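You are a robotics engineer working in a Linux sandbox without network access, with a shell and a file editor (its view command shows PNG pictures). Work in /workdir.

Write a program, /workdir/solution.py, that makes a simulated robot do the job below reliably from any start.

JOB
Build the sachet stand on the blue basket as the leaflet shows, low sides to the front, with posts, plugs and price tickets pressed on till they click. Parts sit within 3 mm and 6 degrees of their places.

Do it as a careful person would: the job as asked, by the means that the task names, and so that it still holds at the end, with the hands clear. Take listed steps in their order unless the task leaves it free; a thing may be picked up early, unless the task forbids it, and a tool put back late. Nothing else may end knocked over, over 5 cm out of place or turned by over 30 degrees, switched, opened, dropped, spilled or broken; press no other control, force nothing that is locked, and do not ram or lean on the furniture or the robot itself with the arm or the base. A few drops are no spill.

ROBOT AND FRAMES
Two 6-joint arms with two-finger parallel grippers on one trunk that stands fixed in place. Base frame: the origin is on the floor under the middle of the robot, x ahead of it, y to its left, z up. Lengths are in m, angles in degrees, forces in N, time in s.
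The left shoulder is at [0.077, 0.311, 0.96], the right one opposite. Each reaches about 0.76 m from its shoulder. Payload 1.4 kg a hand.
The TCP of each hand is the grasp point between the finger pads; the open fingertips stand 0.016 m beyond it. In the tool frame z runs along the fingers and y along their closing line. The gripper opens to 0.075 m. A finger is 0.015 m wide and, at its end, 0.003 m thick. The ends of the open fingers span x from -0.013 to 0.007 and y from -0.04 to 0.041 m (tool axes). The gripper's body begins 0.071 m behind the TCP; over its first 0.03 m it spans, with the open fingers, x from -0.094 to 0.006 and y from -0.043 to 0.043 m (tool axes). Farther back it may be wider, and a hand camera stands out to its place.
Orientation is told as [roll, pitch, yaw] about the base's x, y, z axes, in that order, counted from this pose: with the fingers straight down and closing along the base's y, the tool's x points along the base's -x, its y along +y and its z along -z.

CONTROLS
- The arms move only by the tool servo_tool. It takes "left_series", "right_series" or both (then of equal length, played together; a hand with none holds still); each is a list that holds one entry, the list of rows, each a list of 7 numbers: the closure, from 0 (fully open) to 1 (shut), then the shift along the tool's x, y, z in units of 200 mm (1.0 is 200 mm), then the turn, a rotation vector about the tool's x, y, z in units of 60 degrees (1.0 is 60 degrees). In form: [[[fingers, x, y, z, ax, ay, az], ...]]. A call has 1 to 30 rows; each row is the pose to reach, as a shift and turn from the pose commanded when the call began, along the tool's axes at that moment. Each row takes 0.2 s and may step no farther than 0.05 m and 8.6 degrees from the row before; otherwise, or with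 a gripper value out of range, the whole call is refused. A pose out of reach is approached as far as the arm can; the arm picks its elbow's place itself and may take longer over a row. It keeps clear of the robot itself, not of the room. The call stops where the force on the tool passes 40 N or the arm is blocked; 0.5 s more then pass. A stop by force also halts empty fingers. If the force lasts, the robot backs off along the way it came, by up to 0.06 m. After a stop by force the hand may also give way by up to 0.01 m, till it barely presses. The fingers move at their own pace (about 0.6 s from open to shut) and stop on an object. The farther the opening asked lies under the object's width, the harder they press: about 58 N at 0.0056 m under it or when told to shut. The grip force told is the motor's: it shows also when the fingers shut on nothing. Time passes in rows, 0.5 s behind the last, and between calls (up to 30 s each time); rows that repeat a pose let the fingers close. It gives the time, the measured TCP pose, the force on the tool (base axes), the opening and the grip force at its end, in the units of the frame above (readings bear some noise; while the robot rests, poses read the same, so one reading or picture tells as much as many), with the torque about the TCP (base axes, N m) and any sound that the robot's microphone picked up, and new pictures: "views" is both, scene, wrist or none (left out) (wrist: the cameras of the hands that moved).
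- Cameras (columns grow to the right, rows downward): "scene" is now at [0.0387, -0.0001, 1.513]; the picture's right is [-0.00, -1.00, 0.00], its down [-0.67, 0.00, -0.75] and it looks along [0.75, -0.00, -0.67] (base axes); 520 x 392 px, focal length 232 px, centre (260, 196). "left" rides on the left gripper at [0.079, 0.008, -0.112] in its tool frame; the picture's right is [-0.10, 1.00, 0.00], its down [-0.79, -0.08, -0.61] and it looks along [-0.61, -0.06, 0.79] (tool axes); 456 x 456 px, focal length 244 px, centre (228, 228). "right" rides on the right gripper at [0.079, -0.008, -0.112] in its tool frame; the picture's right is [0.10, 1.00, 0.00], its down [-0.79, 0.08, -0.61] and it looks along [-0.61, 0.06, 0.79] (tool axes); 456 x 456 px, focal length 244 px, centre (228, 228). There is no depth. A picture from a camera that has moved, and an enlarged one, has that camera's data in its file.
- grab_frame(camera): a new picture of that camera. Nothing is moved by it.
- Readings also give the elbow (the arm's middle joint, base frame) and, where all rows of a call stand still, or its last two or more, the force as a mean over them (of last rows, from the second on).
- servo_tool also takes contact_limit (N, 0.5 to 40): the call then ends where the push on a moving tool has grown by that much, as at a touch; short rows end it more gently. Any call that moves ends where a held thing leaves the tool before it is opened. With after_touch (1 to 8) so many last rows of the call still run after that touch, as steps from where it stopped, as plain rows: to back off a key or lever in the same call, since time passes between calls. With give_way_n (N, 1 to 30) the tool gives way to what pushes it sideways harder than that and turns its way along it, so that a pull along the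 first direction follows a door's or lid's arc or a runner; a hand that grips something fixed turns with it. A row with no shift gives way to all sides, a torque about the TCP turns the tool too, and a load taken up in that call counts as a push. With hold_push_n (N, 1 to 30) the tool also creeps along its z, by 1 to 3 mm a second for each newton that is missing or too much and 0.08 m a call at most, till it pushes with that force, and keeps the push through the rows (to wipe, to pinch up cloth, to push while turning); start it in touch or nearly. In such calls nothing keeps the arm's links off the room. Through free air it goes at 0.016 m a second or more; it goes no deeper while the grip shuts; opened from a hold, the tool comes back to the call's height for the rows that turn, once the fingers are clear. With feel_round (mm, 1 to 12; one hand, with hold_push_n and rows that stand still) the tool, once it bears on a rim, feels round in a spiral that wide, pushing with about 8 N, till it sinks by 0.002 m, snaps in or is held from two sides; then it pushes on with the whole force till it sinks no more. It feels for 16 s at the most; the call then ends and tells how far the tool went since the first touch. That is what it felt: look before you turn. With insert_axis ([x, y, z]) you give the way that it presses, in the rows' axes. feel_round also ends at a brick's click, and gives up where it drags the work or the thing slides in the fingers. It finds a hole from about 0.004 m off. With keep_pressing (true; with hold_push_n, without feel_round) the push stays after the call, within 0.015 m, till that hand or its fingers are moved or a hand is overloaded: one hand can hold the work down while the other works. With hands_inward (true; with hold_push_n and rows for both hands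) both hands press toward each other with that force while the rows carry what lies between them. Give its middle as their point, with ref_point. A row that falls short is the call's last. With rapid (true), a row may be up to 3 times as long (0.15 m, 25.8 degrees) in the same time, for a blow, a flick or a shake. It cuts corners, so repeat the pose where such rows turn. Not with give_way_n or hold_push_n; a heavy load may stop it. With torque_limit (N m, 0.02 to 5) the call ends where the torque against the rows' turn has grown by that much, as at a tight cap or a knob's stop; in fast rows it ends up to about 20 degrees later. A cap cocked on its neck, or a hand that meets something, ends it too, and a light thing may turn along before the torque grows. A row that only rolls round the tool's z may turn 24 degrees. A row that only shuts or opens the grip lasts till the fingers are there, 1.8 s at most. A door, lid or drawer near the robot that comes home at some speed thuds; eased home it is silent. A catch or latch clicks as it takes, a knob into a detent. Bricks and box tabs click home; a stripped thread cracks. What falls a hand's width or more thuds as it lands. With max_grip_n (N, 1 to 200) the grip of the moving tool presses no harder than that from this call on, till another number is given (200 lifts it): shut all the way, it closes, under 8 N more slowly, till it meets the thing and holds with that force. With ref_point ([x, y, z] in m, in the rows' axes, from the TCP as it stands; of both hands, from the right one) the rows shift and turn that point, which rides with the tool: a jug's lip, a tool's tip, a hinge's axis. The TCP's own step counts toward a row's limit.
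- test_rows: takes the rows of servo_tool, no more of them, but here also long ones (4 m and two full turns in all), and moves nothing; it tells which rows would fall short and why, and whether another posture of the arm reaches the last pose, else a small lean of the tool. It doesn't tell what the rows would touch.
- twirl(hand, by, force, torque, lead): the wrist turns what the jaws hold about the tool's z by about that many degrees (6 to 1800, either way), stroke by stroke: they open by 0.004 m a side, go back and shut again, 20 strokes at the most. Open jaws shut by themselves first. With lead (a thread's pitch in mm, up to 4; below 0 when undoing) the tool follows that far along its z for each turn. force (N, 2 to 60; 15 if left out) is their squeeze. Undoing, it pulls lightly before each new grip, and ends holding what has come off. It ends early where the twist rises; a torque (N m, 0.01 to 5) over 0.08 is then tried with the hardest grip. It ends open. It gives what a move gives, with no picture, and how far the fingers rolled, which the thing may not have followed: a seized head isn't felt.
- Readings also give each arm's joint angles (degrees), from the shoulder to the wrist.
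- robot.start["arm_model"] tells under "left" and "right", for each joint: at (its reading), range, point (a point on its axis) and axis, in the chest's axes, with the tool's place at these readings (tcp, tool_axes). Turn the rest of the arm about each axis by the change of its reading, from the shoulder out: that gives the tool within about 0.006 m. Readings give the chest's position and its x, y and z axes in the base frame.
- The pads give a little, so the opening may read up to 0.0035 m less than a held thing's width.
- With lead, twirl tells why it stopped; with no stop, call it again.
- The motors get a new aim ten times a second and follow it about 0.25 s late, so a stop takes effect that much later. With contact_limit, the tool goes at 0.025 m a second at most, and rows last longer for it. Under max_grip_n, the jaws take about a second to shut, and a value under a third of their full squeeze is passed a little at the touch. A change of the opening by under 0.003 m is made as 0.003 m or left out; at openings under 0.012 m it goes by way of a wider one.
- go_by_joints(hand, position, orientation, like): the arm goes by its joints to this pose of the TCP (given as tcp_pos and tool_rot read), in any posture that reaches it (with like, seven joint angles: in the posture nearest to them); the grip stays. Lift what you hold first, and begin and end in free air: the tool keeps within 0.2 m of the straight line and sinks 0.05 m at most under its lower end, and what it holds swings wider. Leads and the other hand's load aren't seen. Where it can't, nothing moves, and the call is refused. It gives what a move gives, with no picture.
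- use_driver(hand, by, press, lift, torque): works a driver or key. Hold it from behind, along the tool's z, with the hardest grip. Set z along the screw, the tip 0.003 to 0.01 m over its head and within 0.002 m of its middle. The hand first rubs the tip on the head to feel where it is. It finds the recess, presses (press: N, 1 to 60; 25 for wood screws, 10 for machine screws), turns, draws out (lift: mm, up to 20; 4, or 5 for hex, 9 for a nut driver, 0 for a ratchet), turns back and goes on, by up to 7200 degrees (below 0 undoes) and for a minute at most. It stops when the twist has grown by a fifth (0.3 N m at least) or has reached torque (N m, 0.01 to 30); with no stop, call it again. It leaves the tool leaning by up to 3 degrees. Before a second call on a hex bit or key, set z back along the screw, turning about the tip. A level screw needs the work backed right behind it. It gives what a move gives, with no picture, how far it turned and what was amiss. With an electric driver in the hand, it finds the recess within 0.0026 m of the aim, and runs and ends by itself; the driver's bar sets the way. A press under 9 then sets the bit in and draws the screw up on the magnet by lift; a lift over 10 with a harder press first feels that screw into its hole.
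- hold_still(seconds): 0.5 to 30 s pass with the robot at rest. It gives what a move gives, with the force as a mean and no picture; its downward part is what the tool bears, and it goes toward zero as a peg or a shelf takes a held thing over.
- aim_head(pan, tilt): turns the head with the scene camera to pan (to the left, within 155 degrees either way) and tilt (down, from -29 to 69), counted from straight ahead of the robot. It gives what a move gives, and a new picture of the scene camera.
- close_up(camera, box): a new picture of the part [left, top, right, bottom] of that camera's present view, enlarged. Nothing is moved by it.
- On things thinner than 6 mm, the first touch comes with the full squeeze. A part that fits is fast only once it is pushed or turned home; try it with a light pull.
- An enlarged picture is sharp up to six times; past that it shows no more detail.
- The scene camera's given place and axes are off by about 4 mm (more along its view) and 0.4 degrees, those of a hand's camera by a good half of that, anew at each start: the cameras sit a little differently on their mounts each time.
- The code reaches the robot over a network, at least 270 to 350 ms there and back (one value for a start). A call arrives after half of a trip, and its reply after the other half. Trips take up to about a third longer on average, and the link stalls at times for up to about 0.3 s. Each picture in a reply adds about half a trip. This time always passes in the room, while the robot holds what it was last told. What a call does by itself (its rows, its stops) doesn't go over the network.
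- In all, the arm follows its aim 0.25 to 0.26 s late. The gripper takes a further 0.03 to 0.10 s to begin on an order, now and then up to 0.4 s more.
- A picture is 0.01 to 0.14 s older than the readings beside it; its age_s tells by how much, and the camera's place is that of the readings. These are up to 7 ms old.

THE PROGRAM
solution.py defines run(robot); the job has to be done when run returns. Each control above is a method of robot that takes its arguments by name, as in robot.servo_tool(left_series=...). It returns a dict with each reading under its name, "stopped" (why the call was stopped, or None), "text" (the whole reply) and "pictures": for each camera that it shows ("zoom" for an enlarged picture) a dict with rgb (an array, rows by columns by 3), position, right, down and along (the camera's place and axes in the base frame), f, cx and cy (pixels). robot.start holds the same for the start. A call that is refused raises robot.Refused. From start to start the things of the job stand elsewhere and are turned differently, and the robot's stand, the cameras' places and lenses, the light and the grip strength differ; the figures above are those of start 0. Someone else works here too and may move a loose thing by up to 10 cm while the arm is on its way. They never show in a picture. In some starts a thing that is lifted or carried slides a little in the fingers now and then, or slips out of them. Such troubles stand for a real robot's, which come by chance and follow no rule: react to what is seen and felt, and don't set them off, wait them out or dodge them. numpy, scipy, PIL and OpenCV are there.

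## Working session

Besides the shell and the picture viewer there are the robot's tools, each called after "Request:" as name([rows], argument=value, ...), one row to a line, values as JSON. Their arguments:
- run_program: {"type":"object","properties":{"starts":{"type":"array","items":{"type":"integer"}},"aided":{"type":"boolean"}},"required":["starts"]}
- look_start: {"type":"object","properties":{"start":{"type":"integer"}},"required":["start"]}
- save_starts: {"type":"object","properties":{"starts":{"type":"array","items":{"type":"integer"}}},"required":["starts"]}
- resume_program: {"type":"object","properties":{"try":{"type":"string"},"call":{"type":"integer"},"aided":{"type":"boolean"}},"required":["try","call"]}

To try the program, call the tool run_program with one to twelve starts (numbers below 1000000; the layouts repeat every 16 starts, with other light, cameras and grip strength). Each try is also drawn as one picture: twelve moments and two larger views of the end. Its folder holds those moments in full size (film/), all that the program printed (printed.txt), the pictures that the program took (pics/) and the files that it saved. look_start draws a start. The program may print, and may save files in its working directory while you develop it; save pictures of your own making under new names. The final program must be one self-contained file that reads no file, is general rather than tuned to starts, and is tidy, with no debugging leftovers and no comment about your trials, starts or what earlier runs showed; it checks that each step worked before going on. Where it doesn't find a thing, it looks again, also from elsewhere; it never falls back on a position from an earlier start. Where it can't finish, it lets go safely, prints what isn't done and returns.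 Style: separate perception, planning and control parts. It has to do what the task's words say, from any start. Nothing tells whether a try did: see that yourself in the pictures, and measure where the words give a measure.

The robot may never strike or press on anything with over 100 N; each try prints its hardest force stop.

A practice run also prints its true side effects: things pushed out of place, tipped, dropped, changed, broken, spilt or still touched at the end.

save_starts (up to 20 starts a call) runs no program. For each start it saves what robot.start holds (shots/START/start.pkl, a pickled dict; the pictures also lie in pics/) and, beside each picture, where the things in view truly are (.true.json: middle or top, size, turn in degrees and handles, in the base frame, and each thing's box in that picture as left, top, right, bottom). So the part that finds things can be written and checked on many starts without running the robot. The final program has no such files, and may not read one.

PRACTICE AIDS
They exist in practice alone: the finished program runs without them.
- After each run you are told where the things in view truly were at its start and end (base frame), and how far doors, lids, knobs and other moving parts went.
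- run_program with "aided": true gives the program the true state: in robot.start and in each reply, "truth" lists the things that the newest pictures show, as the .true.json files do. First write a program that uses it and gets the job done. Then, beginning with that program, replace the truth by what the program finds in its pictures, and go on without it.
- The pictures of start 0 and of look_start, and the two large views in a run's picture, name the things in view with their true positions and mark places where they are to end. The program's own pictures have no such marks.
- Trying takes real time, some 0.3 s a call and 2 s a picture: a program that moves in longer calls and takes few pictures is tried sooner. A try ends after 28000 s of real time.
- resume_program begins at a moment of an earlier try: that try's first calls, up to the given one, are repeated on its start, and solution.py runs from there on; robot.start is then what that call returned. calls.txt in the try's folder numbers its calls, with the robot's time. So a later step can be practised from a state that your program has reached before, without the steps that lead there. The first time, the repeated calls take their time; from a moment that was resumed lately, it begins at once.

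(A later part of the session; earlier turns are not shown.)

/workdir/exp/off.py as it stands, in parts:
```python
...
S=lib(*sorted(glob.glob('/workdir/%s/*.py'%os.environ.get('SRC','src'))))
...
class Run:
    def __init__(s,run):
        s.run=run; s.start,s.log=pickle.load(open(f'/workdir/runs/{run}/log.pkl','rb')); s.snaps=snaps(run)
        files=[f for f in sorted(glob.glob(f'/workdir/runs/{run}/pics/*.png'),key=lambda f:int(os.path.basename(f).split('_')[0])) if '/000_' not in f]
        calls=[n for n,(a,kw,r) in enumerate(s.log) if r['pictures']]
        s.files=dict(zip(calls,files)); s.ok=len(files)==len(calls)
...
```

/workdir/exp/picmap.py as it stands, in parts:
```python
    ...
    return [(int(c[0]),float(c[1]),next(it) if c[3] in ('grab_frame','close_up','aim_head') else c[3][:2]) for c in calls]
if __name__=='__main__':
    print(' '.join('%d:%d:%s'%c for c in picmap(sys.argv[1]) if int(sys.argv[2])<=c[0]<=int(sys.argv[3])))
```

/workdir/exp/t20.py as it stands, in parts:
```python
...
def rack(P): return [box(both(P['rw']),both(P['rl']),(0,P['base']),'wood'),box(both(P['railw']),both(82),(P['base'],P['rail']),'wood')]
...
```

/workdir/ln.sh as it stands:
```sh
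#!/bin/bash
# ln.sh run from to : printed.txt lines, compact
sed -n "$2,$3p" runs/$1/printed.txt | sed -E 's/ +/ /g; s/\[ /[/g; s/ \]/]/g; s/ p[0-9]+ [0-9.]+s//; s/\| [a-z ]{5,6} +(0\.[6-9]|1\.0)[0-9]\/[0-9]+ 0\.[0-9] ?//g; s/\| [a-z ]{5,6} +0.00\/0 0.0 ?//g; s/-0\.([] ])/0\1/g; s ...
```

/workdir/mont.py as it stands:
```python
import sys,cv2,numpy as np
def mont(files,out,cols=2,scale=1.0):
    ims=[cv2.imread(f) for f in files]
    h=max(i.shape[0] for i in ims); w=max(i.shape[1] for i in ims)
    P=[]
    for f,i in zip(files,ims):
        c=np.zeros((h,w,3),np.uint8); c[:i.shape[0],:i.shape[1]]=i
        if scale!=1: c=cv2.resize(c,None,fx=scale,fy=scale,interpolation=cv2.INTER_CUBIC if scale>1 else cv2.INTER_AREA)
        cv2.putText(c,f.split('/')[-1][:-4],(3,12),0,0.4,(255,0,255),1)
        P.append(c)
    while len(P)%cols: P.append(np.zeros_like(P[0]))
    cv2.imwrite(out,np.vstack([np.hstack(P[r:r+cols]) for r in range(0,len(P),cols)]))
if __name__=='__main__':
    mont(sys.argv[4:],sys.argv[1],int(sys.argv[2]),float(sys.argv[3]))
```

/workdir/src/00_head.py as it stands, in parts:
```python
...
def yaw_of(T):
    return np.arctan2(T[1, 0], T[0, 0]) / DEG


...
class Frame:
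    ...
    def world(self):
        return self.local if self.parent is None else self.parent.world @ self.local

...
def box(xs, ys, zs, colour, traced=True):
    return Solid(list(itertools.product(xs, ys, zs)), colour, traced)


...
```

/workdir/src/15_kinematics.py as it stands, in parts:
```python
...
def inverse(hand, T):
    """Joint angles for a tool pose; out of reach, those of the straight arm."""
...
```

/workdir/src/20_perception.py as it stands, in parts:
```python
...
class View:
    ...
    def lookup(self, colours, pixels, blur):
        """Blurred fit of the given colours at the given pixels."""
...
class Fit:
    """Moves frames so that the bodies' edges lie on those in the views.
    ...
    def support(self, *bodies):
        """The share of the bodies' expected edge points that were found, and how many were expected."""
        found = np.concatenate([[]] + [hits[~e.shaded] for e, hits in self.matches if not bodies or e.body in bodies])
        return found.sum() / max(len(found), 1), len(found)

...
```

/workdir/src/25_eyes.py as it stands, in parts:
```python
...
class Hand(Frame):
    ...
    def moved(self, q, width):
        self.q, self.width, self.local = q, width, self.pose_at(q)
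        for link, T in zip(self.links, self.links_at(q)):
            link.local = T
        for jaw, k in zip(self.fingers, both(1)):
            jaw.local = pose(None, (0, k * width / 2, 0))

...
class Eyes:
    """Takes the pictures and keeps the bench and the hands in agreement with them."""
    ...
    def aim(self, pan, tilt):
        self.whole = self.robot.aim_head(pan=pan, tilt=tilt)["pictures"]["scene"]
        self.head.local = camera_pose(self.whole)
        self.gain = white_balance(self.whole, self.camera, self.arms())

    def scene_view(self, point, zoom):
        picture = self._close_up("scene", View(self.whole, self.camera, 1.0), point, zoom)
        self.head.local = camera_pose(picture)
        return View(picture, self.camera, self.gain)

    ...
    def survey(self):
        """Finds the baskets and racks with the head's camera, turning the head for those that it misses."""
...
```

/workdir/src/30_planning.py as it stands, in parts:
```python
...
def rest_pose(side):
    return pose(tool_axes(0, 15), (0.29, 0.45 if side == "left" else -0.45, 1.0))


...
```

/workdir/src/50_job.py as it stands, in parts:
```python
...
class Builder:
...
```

```bash
cd /workdir; for s in 108 103 106; do echo "--- $s"; grep -n -E "^=== step 1[5-8]|hold|looking again|slide" runs/041_start$s/printed.txt | tail -16 | cut -c1-150; done; ls runs | grep 040
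```

```text
--- 108
331:   hold left red post tilt 36 hd 0 [-2.  0. 58.] w 18 q [-10.  28. 117.  -2.  -0.   1.]
358:   hold right green basket tilt 48 hd 0 [ -4. -95.  38.] w 3 q [-16.  68.  56.  13.  -9.  -5.]
379:   hold left green ticket tilt 52 hd 0 [-7.  0. 34.] w 38 q [-50.  43. 103.  -7. -35. -33.]
404:=== step 15 white divider call 580 time 1361.6 cpu 83
405:   hold left blue pillar tilt 68 hd 0 [-9.  0.  4.] w 18 q [-34.  44. 116. -46. -20.  -7.]
412:no hand can take the white divider; looking again
421:=== step 15 white divider call 602 time 1424.7 cpu 91
422:   hold left blue pillar tilt 68 hd 0 [-9.  0.  4.] w 18 q [-32.  44. 115. -47. -15.  -5.]
429:   hold right white divider tilt 64 hd 0 [-4.  0. 46.] w 3 q [ 16.  39. 128. -45.  18.  13.]
453:=== step 16 white plug call 656 time 1591.1 cpu 104
454:   hold right white plug tilt 60 hd 0 [-9.  0. 30.] w 22 q [-12.  39. 130. -45.  -6.   1.]
496:=== step 17 white plug call 708 time 1709.4 cpu 112
497:   hold right white plug tilt 40 hd 0 [-6.  0. 33.] w 22 q [-10.  31. 123. -10.  -3.   1.]
529:=== step 18 yellow header call 748 time 1804.4 cpu 121
530:   hold left blue pillar tilt 68 hd 0 [-9.  0.  4.] w 18 q [-31.  45. 113. -45. -19.  -7.]
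537:   hold right yellow header tilt 74 hd 10 [-15. -98.  63.] w 16 q [  7.  89.  25.  -4. -10.   2.]
--- 103
416:   hold right white divider tilt 56 hd 0 [-4.  0. 47.] w 3 q [ 21.  29. 138. -41.  14.   9.]
439:=== step 16 white plug call 652 time 1501.8 cpu 84
440:no hand can take the white plug; looking again
449:=== step 16 white plug call 656 time 1513.7 cpu 95
450:no hand can take the white plug; looking again
459:=== step 16 white plug call 660 time 1527.6 cpu 106
466:   hold right white plug tilt 52 hd 0 [-8.  0. 31.] w 22 q [-10.  31. 136. -39.  -0.  -1.]
497:=== step 17 white plug call 705 time 1641.0 cpu 129
498:no hand can take the white plug; looking again
507:=== step 17 white plug call 711 time 1658.0 cpu 134
508:no hand can take the white plug; looking again
517:=== step 17 white plug call 715 time 1666.1 cpu 139
524:   hold right white plug tilt 40 hd 0 [-6.  0. 33.] w 22 q [-15.  25. 133. -16. -15. -20.]
559:=== step 18 yellow header call 772 time 1805.4 cpu 164
560:   hold left blue pillar tilt 68 hd 0 [-9.  0.  4.] w 18 q [-32.  46. 111. -48.  -8.  -4.]
567:   hold left yellow header tilt 74 hd -40 [ -9. 103.  61.] w 16 q [-16.  84.  35. -13.  24.   6.]
--- 106
329:   hold left red post tilt 40 hd 0 [-3.  0. 58.] w 18 q [-11.  34. 109.  -2.  -1.   1.]
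357:   hold right green basket tilt 44 hd 0 [ -3. -95.  39.] w 3 q [-17.  56.  78.   0. -12.  -9.]
379:   hold right green ticket tilt 48 hd 0 [-7.  0. 34.] w 38 q [ 43.  36. 113. -10.  29.  37.]
404:=== step 15 white divider call 578 time 1339.3 cpu 76
405:   hold right white divider tilt 52 hd 0 [-4.  0. 47.] w 3 q [ 11.  22. 144. -40.   8.  11.]
428:=== step 16 white plug call 620 time 1458.0 cpu 80
429:   hold right white plug tilt 48 hd 0 [-7.  0. 32.] w 22 q [ -5.  28. 131. -16.  34.  43.]
460:=== step 17 white plug call 660 time 1554.5 cpu 86
461:   hold right white plug tilt 36 hd 0 [-6.  0. 33.] w 22 q [-13.  31. 120.  -9.   1.   6.]
493:=== step 18 yellow header call 699 time 1645.2 cpu 91
494:   hold left blue pillar tilt 68 hd 0 [-9.  0.  4.] w 18 q [-33.  47. 109. -43. -14.  -4.]
501:no hand can take the yellow header; looking again
510:=== step 18 yellow header call 729 time 1777.0 cpu 137
511:   hold left blue pillar tilt 68 hd 0 [-9.  0.  4.] w 18 q [-46.  61.  78. -23. -30. -12.]
518:   hold right yellow header tilt 74 hd -30 [-12. 102.  62.] w 16 q [ 29.  80.  43. -17.  27.  12.]
538:   hold right blue pillar tilt 64 hd 0 [-9.  0.  4.] w 18 q [ 21.  39. 122. -46.  10.   8.]
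```

```bash
cd /workdir && ./ln.sh 041_start103 436 470 | cut -c1-200; echo; ./ln.sh 041_start103 497 526 | cut -c1-200; sed -n '/def survey/,/def recognise/p' src/25_eyes.py
```

```text
 shift c649 [0 0 0] [0 0 0] F [-6.1 -3.1 -2.8]
 fit126 c652 0.93/412 | right [0 0 0][0 0 0] 
 seen c652 [-0.1 -0.2 -0.1] [-0.1 0 -0.1] F 
=== step 16 white plug call 652 time 1501.8 cpu 84
no hand can take the white plug; looking again
 fit129 c656 1.00/92 | post r 1.00/92 1.8
 fit133 c656 0.96/802 | scene camera [0 0.1 0.2][0 0 0] | blue b 0.94/446 1.4 | post r 0.98/124 1.1 | ticket 0.99/128 1.0 
 survey: missing []
=== step 16 white plug call 656 time 1513.7 cpu 95
no hand can take the white plug; looking again
 fit134 c659 0.95/389 | blue b 0.95/389 1.2
 fit136 c660 1.00/92 | post r 1.00/92 1.4
 fit138 c660 1.00/82 | divide 1.00/82 1.1
 fit140 c660 0.96/798 | scene camera [0 0.1 0.1][0 0 0] | blue b 0.94/445 1.0 
 survey: missing []
=== step 16 white plug call 660 time 1527.6 cpu 106
 recognise c667 False 1 views [779 -149 764] -> [779 -149 764] lean 0 plug rack
 fit142 c670 1.00/22 | right [-1.4 -1.1 0.1][0.2 -0.2 0.1] 
 fit143 c673 0.91/253 | right [0.4 -0.1 0.2][0.3 0.4 0.2] | ticket 0.93/15 1.0 
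 recognise c674 True 3 views [505 -401 752] -> [491 -388 763] lean 0 None
 hold right white plug tilt 52 hd 0 [-8 0 31] w 22 q [-10 31 136 -39 0 -1]
 fit145 c677 0.85/175 | right [0.1 0.2 -0.2][-0.1 0.1 0] | plug r 0.00/5 0.0 
 settle 1 [-0.2 -0.3 0.1] [0.1 -0.8 0]
 fit146 c680 0.81/177 | right [-0.6 -0.4 -0.4][0.1 0 -0.1] | header 0.57/7 0.2 | plug r 0.00/5 0.0 | white 0.71/35 1.0
 settle 1 [-0.9 0.2 0.1] [0 0.6 -0.1]

=== step 17 white plug call 705 time 1641.0 cpu 129
no hand can take the white plug; looking again
 fit161 c710 0.97/424 | blue b 0.97/424 3.7
 fit164 c711 0.99/79 | ticket 0.99/79 1.1
 fit165 c711 1.00/80 | divide 1.00/80 1.0
 fit167 c711 0.98/836 | scene camera [0 0.2 0.3][0 0 0] 
 survey: missing []
=== step 17 white plug call 711 time 1658.0 cpu 134
no hand can take the white plug; looking again
 fit172 c715 1.00/76 | divide 1.00/76 1.5
 fit174 c715 0.99/831 | scene camera [0 0.1 0.2][0 0 0] 
 survey: missing []
=== step 17 white plug call 715 time 1666.1 cpu 139
 recognise c722 False 1 views [783 -105 764] -> [783 -105 764] lean 0 plug rack
 fit176 c725 1.00/33 | right [-1.2 -0.3 -0.1][0 -0.2 0.1] 
 fit177 c728 0.89/223 | right [-0.1 -0.2 -0.3][0 0 0] | plug r 0.00/4 0.0
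 recognise c729 True 3 views [461 -392 752] -> [450 -381 764] lean 1 None
 hold right white plug tilt 40 hd 0 [-6 0 33] w 22 q [-15 25 133 -16 -15 -20]
 fit179 c732 0.82/288 | right [0.4 -0.4 0.1][-0.1 -0.1 0.1] | plug r 0.00/4 0.0 
 fit180 c733 0.86/415 | right [0.5 -1.1 0.2][-0.1 -0.1 0] | plug r 0.00/6 0.0 
    def survey(self):
        """Finds the baskets and racks with the head's camera, turning the head for those that it misses."""
        self.missing, self.unsure = set(self.bench.loose()), False
        sought = [thing for thing in self.bench.bases if thing in self.missing]
        for pan, tilt in self.HEAD_AIMS:
            self.aim(pan, tilt)
            overview, views = self.scene_view((0.62, 0.009 * pan, TABLE_Z), 410 / self.whole["f"]), []
            for anew, thing in itertools.product((False, True), sought):
                if thing in self.missing and self._find(thing, overview, views, anew):
                    self.missing.remove(thing)
            found = [thing for thing in sought if thing not in self.missing]
            loose = {thing: spread([5, 5, 0], [0, 0, 2]) for thing in found}
            Fit(views, self.known(), self.scene(), {self.camera: self.camera_doubt, **loose}).run(False)
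            self.camera_doubt = spread(0.3, 0.03)
            for thing in found:
                thing.doubt = self.SETTLING
            if found == sought:
                break
        if (pan, tilt) != self.HEAD_AIMS[0]:
            self.aim(*self.HEAD_AIMS[0])

    def _find(self, thing, overview, views, anew):
        """Looks for a thing where it was last seen or, `anew`, wherever its colours show."""
        bodies, was = self.bench.group(thing), thing.world
        places = [was] if overview.share_shown(thing) and was[2, 3] else []
        best = (0.0, was)
        for place in (likely_places(overview, thing, bodies, self.scene()) if anew else []) + places:
            thing.put(place)
            if not any(view.share_shown(thing) == 1 for view in views):
                views.append(self.scene_view(place[:3, 3], 4))
            view = max(views, key=lambda v: v.share_shown(thing))
            fit = Fit([view], bodies, bodies + self.scene(), {thing: spread([6, 6, 4], [0.3, 0.3, 6])}).run()
            best = max(best, (fit.support()[0], thing.world), key=lambda sighting: sighting[0])
            if best[0] > 0.75:
                break
        if best[0] < (0.5 if anew else 0.75):
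            thing.put(was)
            hidden = bool(places) and not anew and fit.support()[1] < 60 and not fit.misses()
            return hidden
        eye, seen = self.camera.world[:3, 3], best[1][:3, 3]
        thing.put(on_table(*(eye + (seen - eye) * (eye[2] - TABLE_Z) / (eye[2] - seen[2]))[:2], yaw_of(best[1])))
        return True

    def sightings(self, part):
        """Places at which a lost part may lie, the likeliest first, each with a close view from the head."""
        scene, spots = [body for body in self.scene() if body is not part], []
        for y in (-0.36, 0, 0.36):
            spots += Patches(self.scene_view((0.58, y, TABLE_Z), 3.3), part, scene).spots(2.5 * part.ball[1])
        places = [apply(part.source.world, part.ball[0])]
        for _, place in sorted(spots, key=lambda spot: (0.1 + np.hypot(*(spot[1] - part.world[:3, 3])[:2])) / spot[0]):
            if np.linalg.norm(places - place, axis=1).min() > 25 * MM:
                places.append(place)
        return [(place, self.scene_view(place, 6)) for place in places[:4] if place[2] > TABLE_Z]

    def share_hidden(self, part):
        """How much of the table round the last known place of a part the stand hides from the head."""
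        view, (middle, radius) = View(self.whole, self.camera, 1.0), part.ball
        grid = apply(part.world, middle)[:2] + np.mgrid[-1:1:7j, -1:1:15j].reshape(2, -1).T * (radius + 20 * MM)
        pixels = view.project(np.c_[grid, np.full(len(grid), TABLE_Z)])[0]
        return np.isfinite(view.cast(pixels, self.bench.group(self.bench.stand))[0]).mean()

    def recognise(self, part, views, place):
```

```bash
cd /workdir && head -22 runs/041_start103/printed.txt | cut -c1-260; sed -n '/^def likely_places/,/^class \|^def [a-z]/p' src/20_perception.py; sed -n '/^class Fit/,/^def likely/p' src/20_perception.py | head -150
```

```text
   fit001 c8 p3 0.1s 1.00/141 | blue b 1.00/141 4.2
   fit002 c9 p4 0.1s 1.00/119 | red ba 1.00/119 9.2
   fit003 c10 p5 0.1s 1.00/118 | green  1.00/118 4.5
   fit004 c10 p5 0.1s 1.00/79 | header 1.00/79 4.8
   fit005 c11 p6 0.4s 1.00/338 | post r 1.00/338 5.0
   fit006 c11 p6 0.1s 0.93/130 | ticket 0.93/130 3.7
   fit007 c11 p6 0.1s 0.96/225 | divide 0.96/225 5.0
   fit008 c11 p6 0.1s 0.00/0 | plug r 0.00/0 6.0
   fit009 c11 p6 0.0s 0.00/0 | plug r 0.00/0 1.0
   fit010 c11 p6 0.0s 0.00/1 | plug r 0.00/1 0.2
   fit011 c11 p6 0.0s 0.00/4 | plug r 0.00/4 0.0
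   fit012 c11 p6 1.0s 0.99/2273 | scene camera [ 3.6  0.9 -4.9][ 0.1 -0.2  0.3] | blue b 1.00/321 0.5 | red ba 1.00/237 3.8 | green  1.00/174 1.7 | header 0.99/152 1.3 | post r 0.99/673 2.7 | ticket 0.95/318 1.0 | divide 0.98/398 1.5
   fit013 c14 p9 0.1s 0.17/18 | plug r 0.17/18 4.6
   fit014 c14 p9 0.1s 0.30/20 | plug r 0.30/20 4.0
   fit015 c14 p9 0.0s 0.00/0 | plug r 0.00/0 3.6
   fit016 c14 p9 0.1s 1.00/1 | plug r 1.00/1 2.4
   fit017 c14 p9 0.2s 0.99/360 | scene camera [-0.  -0.1 -0.1][ 0. -0.  0.] | blue b 1.00/128 1.0 | red ba 1.00/134 0.9 | green  0.00/0 0.0 | header 1.00/76 1.0 | post r 0.00/0 0.0 | ticket 0.83/12 0.9 | divide 1.00/9 1.4 | plug r 0.00/1 0.0
   survey: missing []
   fit018 c18 p11 0.6s 0.94/449 | left [-3.1 -4.9  2.6][3.  2.3 1.3]
   fit019 c18 p11 0.4s 0.95/508 | left [ 0.5  2.8 -1.1][-0.   0.  -0.1] | camera [-2.5  0.   1.3][-0.  -0.1  0. ]
   fit020 c18 p11 0.4s 0.95/508 | left [ 0.5  2.8 -1.1][-0.   0.  -0.1] | camera [-2.5 -0.   1.3][-0.  -0.1  0. ]
   fit021 c23 p12 0.5s 0.94/376 | right [ 2.2 -5.9 -2.7][ 0.8 -0.7  1.5]
class Fit:
    """Moves frames so that the bodies' edges lie on those in the views.

    `loose` maps each frame that may move to the covariance of its present pose. Afterwards
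    `covariance` holds what is left of it, and `support` tells how well a body was seen.
    """

    def __init__(self, views, bodies, scene, loose):
        self.views, self.bodies, self.scene, self.loose = views, bodies, scene, loose
        self.frames = list(loose)
        self.anchors = [frame.local.copy() for frame in self.frames]
        self.prior = np.zeros((6 * len(loose),) * 2)
        for k, covariance in enumerate(loose.values()):
            self.prior[6 * k:6 * k + 6, 6 * k:6 * k + 6] = covariance
        self.posterior = self.prior
        self.matches = []

    def run(self, search=True):
        if search:
            self.search()
        for span in (9.0, 4.0, 2.5):
            self.refine(span)
        return self

    def covariance(self, frame):
        k = 6 * self.frames.index(frame)
        return self.posterior[k:k + 6, k:k + 6]

    def support(self, *bodies):
        """The share of the bodies' expected edge points that were found, and how many were expected."""
        found = np.concatenate([[]] + [hits[~e.shaded] for e, hits in self.matches if not bodies or e.body in bodies])
        return found.sum() / max(len(found), 1), len(found)

    def confirms(self, least):
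        share, expected = self.support()
        return share > least and expected > 40

    def doubts(self, *bodies):
        share, expected = self.support(*bodies)
        return (0.72 - share) * expected > 3

    def misses(self, *bodies, least=0.58):
        """Whether the views speak against the bodies being where they are thought to be."""
        share, expected = self.support(*bodies)
        return (least - share) * expected > 12

    def or_wider(self, loose, margin, *bodies):
        """Fits again with more freedom. That fit is kept and returned if it suits the bodies better by a margin."""
        found = [frame.local for frame in self.frames]
        share, expected = self.support(*bodies)
        margin += 4 / max(expected, 1)
        if share + margin > 1:
            return self
        self.undo()
        wider = Fit(self.views, self.bodies, self.scene, self.loose | loose).run().run()
        if wider.support(*bodies)[0] > share + margin and np.prod(wider.support(*bodies)) > share * expected:
            return wider
        for frame, local in zip(self.frames, found):
            frame.local = local
        return self

    def undo(self):
        for frame, anchor in zip(self.frames, self.anchors):
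            frame.local = anchor.copy()

    def _edges(self, spacing):
        found = [Edges(view, body, self.scene, spacing)
                 for view in self.views for body in self.bodies if view.share_shown(body)]
        return [edges for edges in found if len(edges)]

    def _offset(self):
        return np.concatenate([to_vector(inv(a) @ f.local) for a, f in zip(self.anchors, self.frames)])

    def _move(self, change):
        for frame, v in zip(self.frames, change.reshape(-1, 6)):
            frame.local = frame.local @ from_vector(v)

    def search(self, trials=900):
        """Coarse alignment: random poses are scored by the colours on both sides of the edges."""
        random = np.random.default_rng(0)
        groups = [(e, np.flatnonzero((e.sides[0] != e.sides[1]) & (e.sides.min(0) < WHITE))) for e in self._edges(8.0)]
        thin = 1 + sum(len(rows) for _, rows in groups) // 300
        groups = [(e, rows[::thin], e.motion(self.frames)[rows[::thin]]) for e, rows in groups if len(rows)]
        if not groups:
            return
        root = np.linalg.cholesky(self.prior)
        motion = np.concatenate([m for _, _, m in groups]).reshape(-1, len(root)) @ root
        _, gains, modes = np.linalg.svd(motion / np.sqrt(len(motion) / 2), full_matrices=False)
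        gains, modes = gains[gains > 1.5], modes[gains > 1.5] @ root.T
        if not len(gains):
            return
        cloud = random.normal(size=(3 * trials, len(gains))) * random.uniform(0.3, 1.5, (3 * trials, 1))
        for blur in (8, 4, 4, 2, 2)[0 if gains[0] > 12 else 2:]:
            score, count = 0.0, 0
            for edges, rows, moves in groups:
                at = edges.pixels[rows] + np.tensordot(cloud, moves @ modes.T, (1, 2))
                key = edges.sides[:, rows].min(0)
                out = edges.across[rows] * np.where(key == edges.sides[0, rows], blur, -blur)[:, None]
                score = score + (edges.view.lookup(key, at - out, blur) - edges.view.lookup(key, at + out, blur)).sum(1)
                count += len(rows)
            best = cloud[np.argsort(0.002 * (cloud ** 2).sum(1) - score / count)[:trials // 30]]
            jitter = random.normal(size=(trials, len(gains))) * np.minimum(0.45 * blur / gains, 0.5)
            cloud = np.vstack([best, np.repeat(best, 30, axis=0) + jitter])
        self._move(best[0] @ modes)

    def refine(self, span):
        """Robust least squares on the edges found within `span` pixels."""
        groups = self._edges(6.0)
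        self.matches = []
        if not groups:
            return
        offsets, merit = (np.vstack(column) for column in zip(*(e.candidates(span) for e in groups)))
        J = np.vstack([np.einsum("ni,nij->nj", e.across, e.motion(self.frames)) for e in groups])
        floor = np.concatenate([
            np.hypot(0.45, 0.12 * MM * e.view.f / e.view.project(apply(e.body.world, e.points))[1]) for e in groups])
        stiffness, offset = np.linalg.inv(self.prior), self._offset()
        change = np.zeros(len(offset))
        for width in np.geomspace(span / 2, 0.3, 12):
            sigma = np.hypot(width, floor)
            miss = (offsets - (J @ change)[:, None]) / sigma[:, None]
            belief = merit * np.exp(-0.5 * miss ** 2)
            total = belief.sum(1)
            weight = total / (total + 0.15) / (2 * sigma) ** 2
            wanted = (belief * offsets).sum(1) / (total + 1e-12)
            information = J.T @ (weight[:, None] * J) + stiffness
            change = np.linalg.solve(information, J.T @ (weight * wanted) - stiffness @ offset)
        self._move(change)
        self.posterior = np.linalg.inv(information)
        hits = ((np.abs(miss) < 2.2) & (merit > 0.08)).any(1)
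        self.matches = list(zip(groups, np.split(hits, np.cumsum([len(e) for e in groups])[:-1])))
```

```bash
cd /workdir && grep -n "def likely_places" -A48 src/*.py | cut -d- -f3- ; ls runs/041_start103/pics | head -40; ./py mont.py /tmp/m.png 2 1.3 $(ls runs/041_start103/pics/*.png | sort -t/ -k4 -n | sed -n '4,5p;10,11p')
```

```text
src/25_eyes.py:1:def likely_places(view, thing, bodies, known):
    """Vacant places on the table at which a thing's colours fit the view, the best first."""
    grid = np.mgrid[0.34:0.96:0.01, -0.62:0.62:0.01].reshape(2, -1).T
    grid = np.c_[grid, np.full(len(grid), TABLE_Z + 12 * MM)]
    pixels = view.project(grid)[0]
    amount = view.lookup(COLOURS.index(thing.colour), pixels, 8) * view.shows(pixels)
    amount *= np.isinf(view.cast(pixels, known)[0])
    shifts = np.c_[np.mgrid[-48:49:4, -60:61:4].reshape(2, -1).T * MM, np.zeros(25 * 31)]
    yaws = range(-90, 90, 12) if thing.kind == "plug rack" else range(-50, 51, 10)
    found = []
    while amount.max() > 0.2 and len(found) < 10 * len(yaws):
        seed = grid[amount.argmax()]
        amount[np.linalg.norm(grid - seed, axis=1) < 0.07] = 0
        moves = view.project(seed + shifts)[0] - view.project(seed)[0]
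        vacant = clearance(seed + shifts, known) > 10 * MM
        for yaw in yaws:
            thing.put(on_table(*seed[:2], yaw))
            outline = view.project(np.vstack([apply(body.world, body.corners) for body in bodies]))[0]
            (left, top), (right, bottom) = outline.min(0) - 6, outline.max(0) + 6
            window = np.mgrid[left:right:34j, top:bottom:22j].reshape(2, -1).T
            colours = view.cast(window, bodies)[1]
            overlaps = [np.zeros(len(moves))]
            for colour in np.unique(colours[colours < WHITE]):
                seen = view.lookup(colour, window + moves[:, None], 1)
                shared = seen @ (colours == colour)
                overlaps.append(shared / (seen.sum(1) + np.sum(colours == colour) - shared))
            score = np.mean(overlaps, axis=0) * vacant
            found.append((score.max(), *(seed + shifts[score.argmax()])[:2], yaw))
    return [on_table(*place[1:]) for place in sorted(found, reverse=True)[:4]]


def white_balance(picture, camera, scene):
    """Gains that give the bare table in a picture its known colour."""
    view = View(picture, camera, 1.0)
    grid = np.mgrid[0.42:0.8:0.01, -0.5:0.5:0.01].reshape(2, -1).T
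    pixels, depth = view.project(np.c_[grid, np.full(len(grid), TABLE_Z)])
    pixels = pixels[view.shows(pixels) & (depth > 0.05)]
    rgb = view.sample(pixels[None, np.isinf(view.cast(pixels, scene)[0])])[0]
    rgb = rgb[np.argsort(rgb.min(1))[int(0.45 * len(rgb)):int(0.9 * len(rgb))]]
    gain = TABLE_RGB / np.median(rgb, axis=0)
    return gain / np.sqrt(gain.mean())


def read_pose(reply, side):
    rotation = Rotation.from_euler("xyz", reply[side + "_tool_rot"], degrees=True).as_matrix()
    return pose(rotation @ FINGERS_DOWN, reply[side + "_tcp_pos"])


class Hand(Frame):
000_left.json
000_left.png
000_right.json
000_right.png
000_scene.json
000_scene.png
007_scene.json
007_scene.png
008_zoom.json
008_zoom.png
009_zoom.json
009_zoom.png
010_zoom.json
010_zoom.png
011_zoom.json
011_zoom.png
013_zoom.json
013_zoom.png
015_scene.json
015_scene.png
016_zoom.json
016_zoom.png
017_zoom.json
017_zoom.png
018_scene.json
018_scene.png
022_left.json
022_left.png
029_right.json
029_right.png
033_right.json
033_right.png
034_zoom.json
034_zoom.png
043_right.json
043_right.png
057_right.json
057_right.png
058_zoom.json
058_zoom.png
```

View /tmp/m.png

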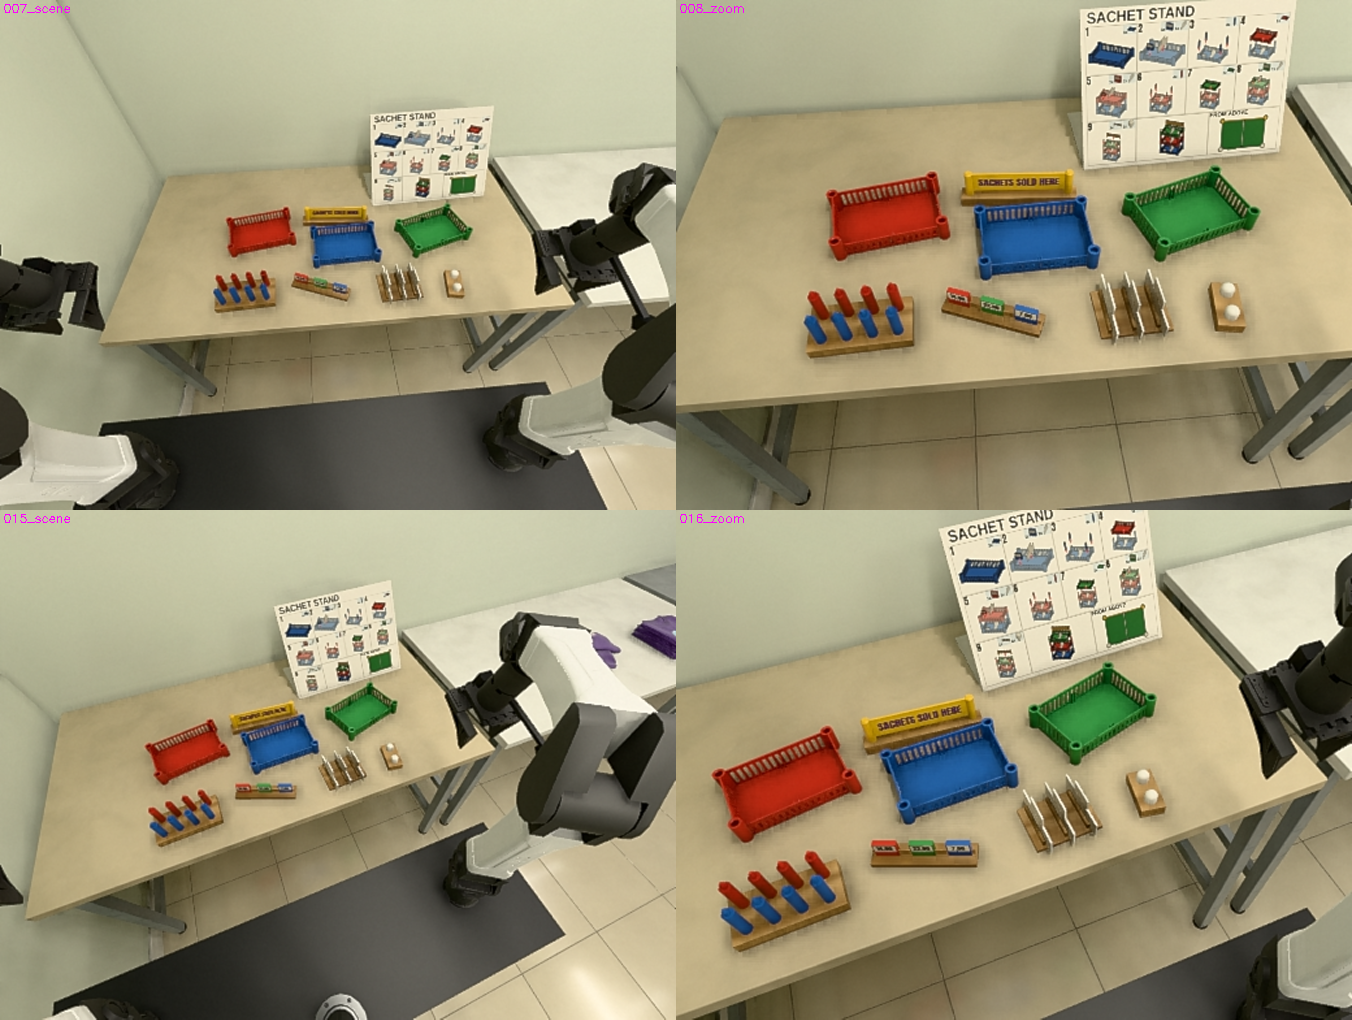

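```bash
cd /workdir && sed -n '/^    def arms/,/^    def survey/p' src/25_eyes.py; sed -n '/^class View/,/^class Edges/p' src/20_perception.py; sed -n '1,/^class View/p' src/20_perception.py; cat runs/041_start103/pics/008_zoom.json; ls exp | tr '\n' ' '
```

```text
    def arms(self):
        return [body for hand in self.hands for body in hand.bodies]

    def known(self):
        return [thing for thing in self.bench.things if thing.root not in self.missing]

    def scene(self):
        return self.known() + self.arms()

    def aim(self, pan, tilt):
        self.whole = self.robot.aim_head(pan=pan, tilt=tilt)["pictures"]["scene"]
        self.head.local = camera_pose(self.whole)
        self.gain = white_balance(self.whole, self.camera, self.arms())

    def scene_view(self, point, zoom):
        picture = self._close_up("scene", View(self.whole, self.camera, 1.0), point, zoom)
        self.head.local = camera_pose(picture)
        return View(picture, self.camera, self.gain)

    def hand_view(self, hand, whole=None, point=None, zoom=None):
        if whole is None:
            picture = self.robot.grab_frame(camera=hand.side)["pictures"][hand.side]
        else:
            picture = self._close_up(hand.side, whole, point, zoom)
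        return View(picture, hand.camera, hand.gain)

    def still(self, hand, point, span):
        """A hand's close view of `span` metres round a point, which stays valid when the hand moves on."""
        whole = self.hand_view(hand)
        self.look(hand, [whole])
        view = self.hand_view(hand, whole, point, max(whole.size[0] / whole.f * whole.project(point)[1] / span, 1))
        view.camera = Frame("camera", local=hand.camera.world)
        return view

    def _close_up(self, camera, whole, point, zoom):
        half = whole.size / zoom / 2
        centre = np.clip(whole.project(np.asarray(point))[0], half, whole.size - half)
        window = np.round(np.r_[centre - half, centre + half]).astype(int).tolist()
        return self.robot.close_up(camera=camera, box=window)["pictures"]["zoom"]

    def survey(self):
class View:
    """A picture and the frame of the camera that took it."""

    def __init__(self, picture, camera, gain):
        self.rgb = (np.asarray(picture["rgb"]) * gain).astype(np.float32)
        self.camera, self.f = camera, picture["f"]
        self.centre = np.array([picture["cx"], picture["cy"]]) - 0.5
        self.size = np.array(self.rgb.shape[1::-1])
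        self._maps = {}

    def project(self, points):
        local = apply(inv(self.camera.world), points)
        depth = local[..., 2]
        return self.centre + self.f * local[..., :2] / np.maximum(depth, 1e-3)[..., None], depth

    def rays(self, pixels):
        local = np.c_[(pixels - self.centre) / self.f, np.ones(len(pixels))]
        return unit(local) @ self.camera.world[:3, :3].T

    def shows(self, pixels, border=0):
        return np.all((pixels >= border) & (pixels <= self.size - 1 - border), axis=-1)

    def share_shown(self, body):
        pixels, depth = self.project(apply(body.world, body.skin[::3]))
        return np.mean(self.shows(pixels) & (depth > 0.02))

    def sample(self, pixels):
        return cv2.remap(self.rgb, pixels.astype(np.float32), None, cv2.INTER_CUBIC, borderMode=cv2.BORDER_REPLICATE)

    def lookup(self, colours, pixels, blur):
        """Blurred fit of the given colours at the given pixels."""
        if 0 not in self._maps:
            self._maps[0] = colour_fits(cv2.GaussianBlur(self.rgb, (0, 0), 0.6))
        if blur not in self._maps:
            self._maps[blur] = np.array([cv2.GaussianBlur(m, (0, 0), blur) for m in self._maps[0]])
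        at = np.clip(pixels + 0.5, 0, self.size - 1).astype(np.int32)
        return self._maps[blur][colours, at[..., 1], at[..., 0]]

    def cast(self, pixels, scene, shrink=0.0):
        """What the models put at these pixels: range, colour, normal and whether it is traced."""
        rays, eye = self.rays(pixels), self.camera.world[:3, 3]
        reach, colours = np.full(len(rays), np.inf), np.full(len(rays), PLAIN)
        normals, traced = np.zeros_like(rays), np.ones(len(rays), bool)
        for body in scene:
            T = body.world
            start, local = (eye - T[:3, 3]) @ T[:3, :3], rays @ T[:3, :3]
            if not len(passing(start, local, *body.ball)):
                continue
            for solid in body.solids:
                near = passing(start, local, *solid.ball)
                if len(near):
                    found, normal = solid.hit(start, local[near], shrink)
                    closer = found < reach[near]
                    near = near[closer]
                    reach[near], normals[near] = found[closer], normal[closer] @ T[:3, :3].T
                    colours[near], traced[near] = COLOURS.index(solid.colour), solid.traced
        return reach, colours, normals, traced


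class Edges:
# ======================================================================================
# Perception: the models' edges are matched with the edges in the pictures.
# ======================================================================================

COLOURS = ("blue", "red", "green", "yellow", "wood", "dark", "white", "plain")
BLUE, RED, GREEN, YELLOW, WOOD, DARK, WHITE, PLAIN = range(8)
TABLE_RGB = np.array([150.0, 137.0, 108.0])


def ramp(value, low, high):
    return np.clip((value - low) / (high - low), 0, 1)


def colour_fits(rgb):
    """How well white-balanced colours fit each of COLOURS, from 0 to 1, along a new first axis."""
    total = rgb.sum(-1)
    r, g, b = np.moveaxis(rgb, -1, 0) / (total + 20)
    brightest = rgb.max(-1)
    blue = ramp(b - r, 0.10, 0.25)
    red = ramp(r - g, 0.22, 0.38)
    green = ramp(g - np.maximum(r, b), 0.08, 0.20)
    warm = ramp(r - g, 0.03, 0.07) * (1 - red)
    wood = ramp(r - b, 0.17, 0.25) * warm * ramp(brightest, 30, 45)
    yellow = np.maximum(ramp(g - b, 0.27, 0.35) * ramp(brightest, 55, 85), ramp((g - b) * total, 70, 90)) * warm
    grey = 1 - np.maximum.reduce([blue, red, green, ramp(r - b, 0.24, 0.36) * warm])
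    dark = ramp(brightest, 75, 45) * grey
    white = ramp(r - b, 0.24, 0.15) * ramp(brightest, 50, 75) * grey
    plain = ramp(brightest, 35, 55) * grey
    return np.array([blue, red, green, yellow, wood, dark, white, plain], np.float32)


def camera_pose(picture):
    axes = np.column_stack([picture["right"], picture["down"], picture["along"]])
    return pose(Rotation.from_matrix(axes).as_matrix(), picture["position"])


def passing(eye, rays, centre, radius):
    """Indices of the rays that pass through a ball."""
    offset = centre - eye
    clear = offset @ offset - radius ** 2
    return np.flatnonzero(rays @ offset > (np.sqrt(clear) if clear > 0 else -np.inf))


class View:
{"position": [0.0295, -0.0068, 1.4983], "right": [-0.0888, -0.9961, 0.0], "down": [-0.7859, 0.07, -0.6144], "along": [0.612, -0.0545, -0.789], "f": 408.7, "cx": 267.0, "cy": 196.9, "age_s": 0.021}ba.py base.py calls.py clicks.py d5.pkl drops.py e1.py e2.py e3.py e4.py e5.py e6.py ed.py ins.py ins2.py j2.py j3.py j4.py jd.py jl.py layouts.py mk1.py mksnap.py off.py opt.py opt_aim.py opt_data.py opt_div.py opt_drop.py opt_hdrop.py opt_snap.py out p1.py p2.py p3.py p4.py p5.py picmap.py res.py slides.py steps.py sup.py t1.py t10.py t100.py t101.py t102.py t11.py t12.py t13.py t14.py t15.py t16.py t17.py t18.py t19.py t2.py t20.py t3.py t30.py t31.py t32.py t33.py t34.py t35.py t36.py t37.py t38.py t39.py t4.py t40.py t41.py t42.py t43.py t44.py t45.py t46.py t5.py t50.py t51.py t52.py t53.py t54.py t55.py t56.py t57.py t58.py t6.py t60.py t61.py t62.py t63.py t64.py t65.py t7.py t70.py t71.py t72.py t73.py t73s.py t74.py t75.py t76.py t77.py t78.py t79.py t8.py t9.py t90.py t91.py t92.py t93.py t94.py t95.py t96.py t97.py t98.py t99.py w11.pkl 
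```

```bash
cd /workdir && cat > exp/t110.py <<'E'
"""replay of the first survey from stored pictures"""
from off import *
import json
def load(f):
    p=json.load(open(f[:-3]+'json')); p['rgb']=cv2.imread(f)[:,:,::-1].copy(); return p
class Fake:
    def __init__(s,run):
        fs=sorted(glob.glob(f'/workdir/runs/{run}/pics/*.png'),key=lambda f:int(os.path.basename(f).split('_')[0]))
        s.aims=[]; s.k=-1; s.n=0
        for f in fs[3:]:
            if 'scene' in f: s.aims.append([load(f)])
            elif 'zoom' in f and s.aims: s.aims[-1].append(load(f))
            else: break
        s.start=pickle.load(open('/workdir/shots/0/start.pkl','rb'))
    def aim_head(s,pan,tilt):
        k=S.Eyes.HEAD_AIMS.index((pan,tilt)); s.k=k if k<len(s.aims)-1 else 0; s.n+=1
        return dict(pictures=dict(scene=s.aims[s.k][0]))
    def close_up(s,camera,box):
        W=s.aims[s.k][0]; k=520/(box[2]-box[0]); out=dict(W,f=W['f']*k,cx=(W['cx']-box[0])*k,cy=(W['cy']-box[1])*k)
        rgb=np.zeros((392,520,3),np.uint8)
        for p in sorted(s.aims[s.k],key=lambda p:p['f']):
            if p['f']>out['f']*1.1: break
            if abs(p['f']/out['f']-1)<.02 and abs(p['cx']-out['cx'])<10 and abs(p['cy']-out['cy'])<10: return dict(pictures=dict(zoom=p))
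            a=out['f']/p['f']; M=np.array([[a,0,out['cx']-.5-a*(p['cx']-.5)],[0,a,out['cy']-.5-a*(p['cy']-.5)]])
            cv2.warpAffine(p['rgb'],M,(520,392),rgb,cv2.INTER_LINEAR,cv2.BORDER_TRANSPARENT)
        out['rgb']=rgb; return dict(pictures=dict(zoom=out))
def builder(run):
    r=Fake(run)
    if not r.aims: return None,None
    b=S.Builder(r)
    for h in b.hands: h.moved(S.inverse(h.side,S.rest_pose(h.side)),0.075)
    return r,b
if __name__=='__main__':
    run0=S.Fit.run; log=[]
    def run(s,*a,**k):
        run0(s,*a,**k)
        if len(s.frames)==1: log.append((s.frames[0].name,*s.support()))
        return s
    S.Fit.run=run
    for name in sys.argv[1:]:
        name=os.path.basename(name); r,b=builder(name); log.clear()
        if not r: continue
        b.eyes.survey(); rack=b.bench.bases[-1]
        print(name,'L%d'%(int(name.split('start')[1])%16),'aims',len(r.aims),r.n,'fits',len(log),'plug',np.round(rack.world[:2,3]*1e3).astype(int),'%.0f'%S.yaw_of(rack.world),' '.join('%.2f/%d'%l[1:] for l in log if l[0]=='plug rack'),
              '| others min %.2f'%min(l[1] for l in log if l[0]!='plug rack'),[t.name for t in b.eyes.missing],flush=True)
E
./py exp/t110.py runs/0{31,34,36,39}_* | sort -k2,2V
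```

```text
Still running in the background as job /tmp/bash_jobs.1000/360ad6f60e74 (pid 11316).
```

```bash
cat /tmp/bash_jobs.1000/360ad6f60e74/stdout | cut -c1-150; cat /tmp/bash_jobs.1000/360ad6f60e74/stderr | tail -5; cat /workdir/py; uptime
```

```text
034_start80 L0 aims 1 1 fits 8 plug [ 484 -399] -85 0.79/72 | others min 0.92 []
036_start96 L0 aims 1 1 fits 9 plug [ 472 -402] -85 0.82/77 | others min 0.21 []
039_start112 L0 aims 3 3 fits 20 plug [ 472 -393] -84 0.44/81 0.38/81 0.38/81 0.00/20 0.39/28 0.37/27 0.81/79 | others min 0.02 []
031_start65 L1 aims 1 1 fits 8 plug [ 490 -413] -58 0.91/69 | others min 0.90 []
034_start81 L1 aims 1 1 fits 8 plug [ 494 -413] -59 1.00/75 | others min 0.76 []
036_start97 L1 aims 1 1 fits 8 plug [ 490 -413] -58 1.00/74 | others min 0.89 []
031_start66 L2 aims 1 1 fits 8 plug [ 453 -388] -85 0.93/84 | others min 0.90 []
034_start82 L2 aims 1 1 fits 8 plug [ 456 -385] -84 0.95/91 | others min 0.80 []
036_start98 L2 aims 1 1 fits 8 plug [ 461 -386] -84 0.94/107 | others min 0.78 []
031_start67 L3 aims 1 1 fits 8 plug [ 480 -389] -72 0.98/95 | others min 0.87 []
034_start83 L3 aims 1 1 fits 8 plug [ 496 -389] -71 0.94/69 | others min 0.90 []
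036_start99 L3 aims 1 1 fits 8 plug [ 489 -391] -72 0.83/70 | others min 0.92 []
031_start68 L4 aims 1 1 fits 8 plug [ 482 -423] 63 0.96/81 | others min 0.81 []
034_start84 L4 aims 1 1 fits 8 plug [ 489 -415] 63 0.95/73 | others min 0.85 []
036_start100 L4 aims 1 1 fits 8 plug [ 487 -416] 63 0.97/100 | others min 0.86 []
031_start69 L5 aims 1 1 fits 8 plug [ 443 -394] -70 0.95/91 | others min 0.85 []
034_start85 L5 aims 1 1 fits 8 plug [ 458 -399] -70 0.99/86 | others min 0.80 []
039_start101 L5 aims 1 1 fits 8 plug [ 454 -395] -70 0.90/72 | others min 0.86 []
031_start70 L6 aims 1 1 fits 8 plug [ 489 -400] -85 0.83/93 | others min 0.88 []
034_start86 L6 aims 1 1 fits 8 plug [ 485 -404] -85 0.84/93 | others min 0.92 []
039_start102 L6 aims 1 1 fits 8 plug [ 495 -405] -85 0.79/72 | others min 0.88 []
031_start71 L7 aims 1 1 fits 8 plug [ 463 -372] 81 0.96/89 | others min 0.92 []
034_start87 L7 aims 1 1 fits 8 plug [ 465 -380] 81 0.99/95 | others min 0.88 []
039_start103 L7 aims 1 1 fits 11 plug [ 784 -130] -5 0.00/4 0.00/1 0.00/0 0.50/2 | others min 0.93 []
031_start72 L8 aims 1 1 fits 8 plug [ 493 -404] -72 0.90/68 | others min 0.91 []
034_start88 L8 aims 1 1 fits 8 plug [ 488 -409] -72 0.89/81 | others min 0.76 []
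039_start104 L8 aims 1 1 fits 12 plug [ 483 -400] -72 0.84/85 | others min 0.04 []
031_start73 L9 aims 1 1 fits 8 plug [ 466 -390] 75 1.00/97 | others min 0.92 []
036_start89 L9 aims 1 1 fits 8 plug [ 455 -400] 75 1.00/83 | others min 0.95 []
039_start105 L9 aims 1 1 fits 8 plug [ 446 -401] 74 1.00/85 | others min 0.89 []
031_start74 L10 aims 1 1 fits 11 plug [ 469 -406] -77 0.90/91 | others min 0.73 []
036_start90 L10 aims 1 1 fits 8 plug [ 474 -402] -76 0.92/90 | others min 0.80 []
039_start106 L10 aims 1 1 fits 8 plug [ 473 -397] -77 0.96/67 | others min 0.86 []
031_start75 L11 aims 1 1 fits 8 plug [ 454 -396] -54 0.91/77 | others min 0.93 []
036_start91 L11 aims 1 1 fits 8 plug [ 463 -399] -54 0.96/98 | others min 0.83 []
039_start107 L11 aims 1 1 fits 8 plug [ 463 -406] -55 0.97/73 | others min 0.85 []
031_start76 L12 aims 1 1 fits 8 plug [ 500 -384] 66 0.92/78 | others min 0.87 []
036_start92 L12 aims 1 1 fits 11 plug [ 492 -381] 66 0.13/23 0.90/86 | others min 0.74 []
039_start108 L12 aims 1 1 fits 8 plug [ 505 -384] 66 0.94/71 | others min 0.94 []
034_start77 L13 aims 1 1 fits 8 plug [ 468 -383] 79 0.98/101 | others min 0.91 []
036_start93 L13 aims 1 1 fits 8 plug [ 458 -392] 78 0.99/103 | others min 0.90 []
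039_start109 L13 aims 1 1 fits 8 plug [ 452 -389] 79 0.99/86 | others min 0.91 []
034_start78 L14 aims 1 1 fits 8 plug [ 494 -445] -89 0.82/88 | others min 0.80 []
036_start94 L14 aims 1 1 fits 8 plug [ 505 -441] -89 0.84/91 | others min 0.84 []
039_start110 L14 aims 1 1 fits 8 plug [ 506 -442] -89 0.82/85 | others min 0.88 []
034_start79 L15 aims 1 1 fits 8 plug [ 451 -399] 56 0.99/94 | others min 0.76 []
036_start95 L15 aims 1 1 fits 10 plug [ 440 -406] 56 0.17/18 0.24/21 0.94/79 | others min 0.89 []
039_start111 L15 aims 1 1 fits 8 plug [ 443 -399] 56 0.94/77 | others min 0.88 []
#!/bin/bash
OMP_NUM_THREADS=1 OPENBLAS_NUM_THREADS=1 PYTHONPATH=/workdir:/workdir/exp:$PYTHONPATH exec python3 "$@"
 12:56:00 up 16:36,  0 users,  load average: 0.92, 0.97, 0.70
```

```bash
cd /workdir && cat > exp/t111.py <<'E'
from t110 import *
ims=[]
for name in sys.argv[1:]:
    r,b=builder(name); e=b.eyes; e.aim(*e.HEAD_AIMS[0]); v=e.scene_view((0.62,-0.045,S.TABLE_Z),410/e.whole['f'])
    v.lookup(0,np.zeros((1,2)),1)
    im=np.clip(v.rgb[:,:,::-1],0,255).astype(np.uint8); m=(255*v._maps[0][S.WOOD]).astype(np.uint8)
    ims.append(np.hstack([im,np.dstack([m]*3)])[90:330]); print(name,e.gain)
cv2.imwrite('/tmp/m.png',cv2.resize(np.vstack(ims),None,fx=1.3,fy=1.3))
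E
./py exp/t111.py 039_start103 039_start112 039_start104 036_start95
```

```text
039_start103 [0.89 0.89 0.93]
039_start112 [0.88 0.89 0.84]
039_start104 [0.89 0.88 0.88]
036_start95 [0.88 0.89 0.89]
```

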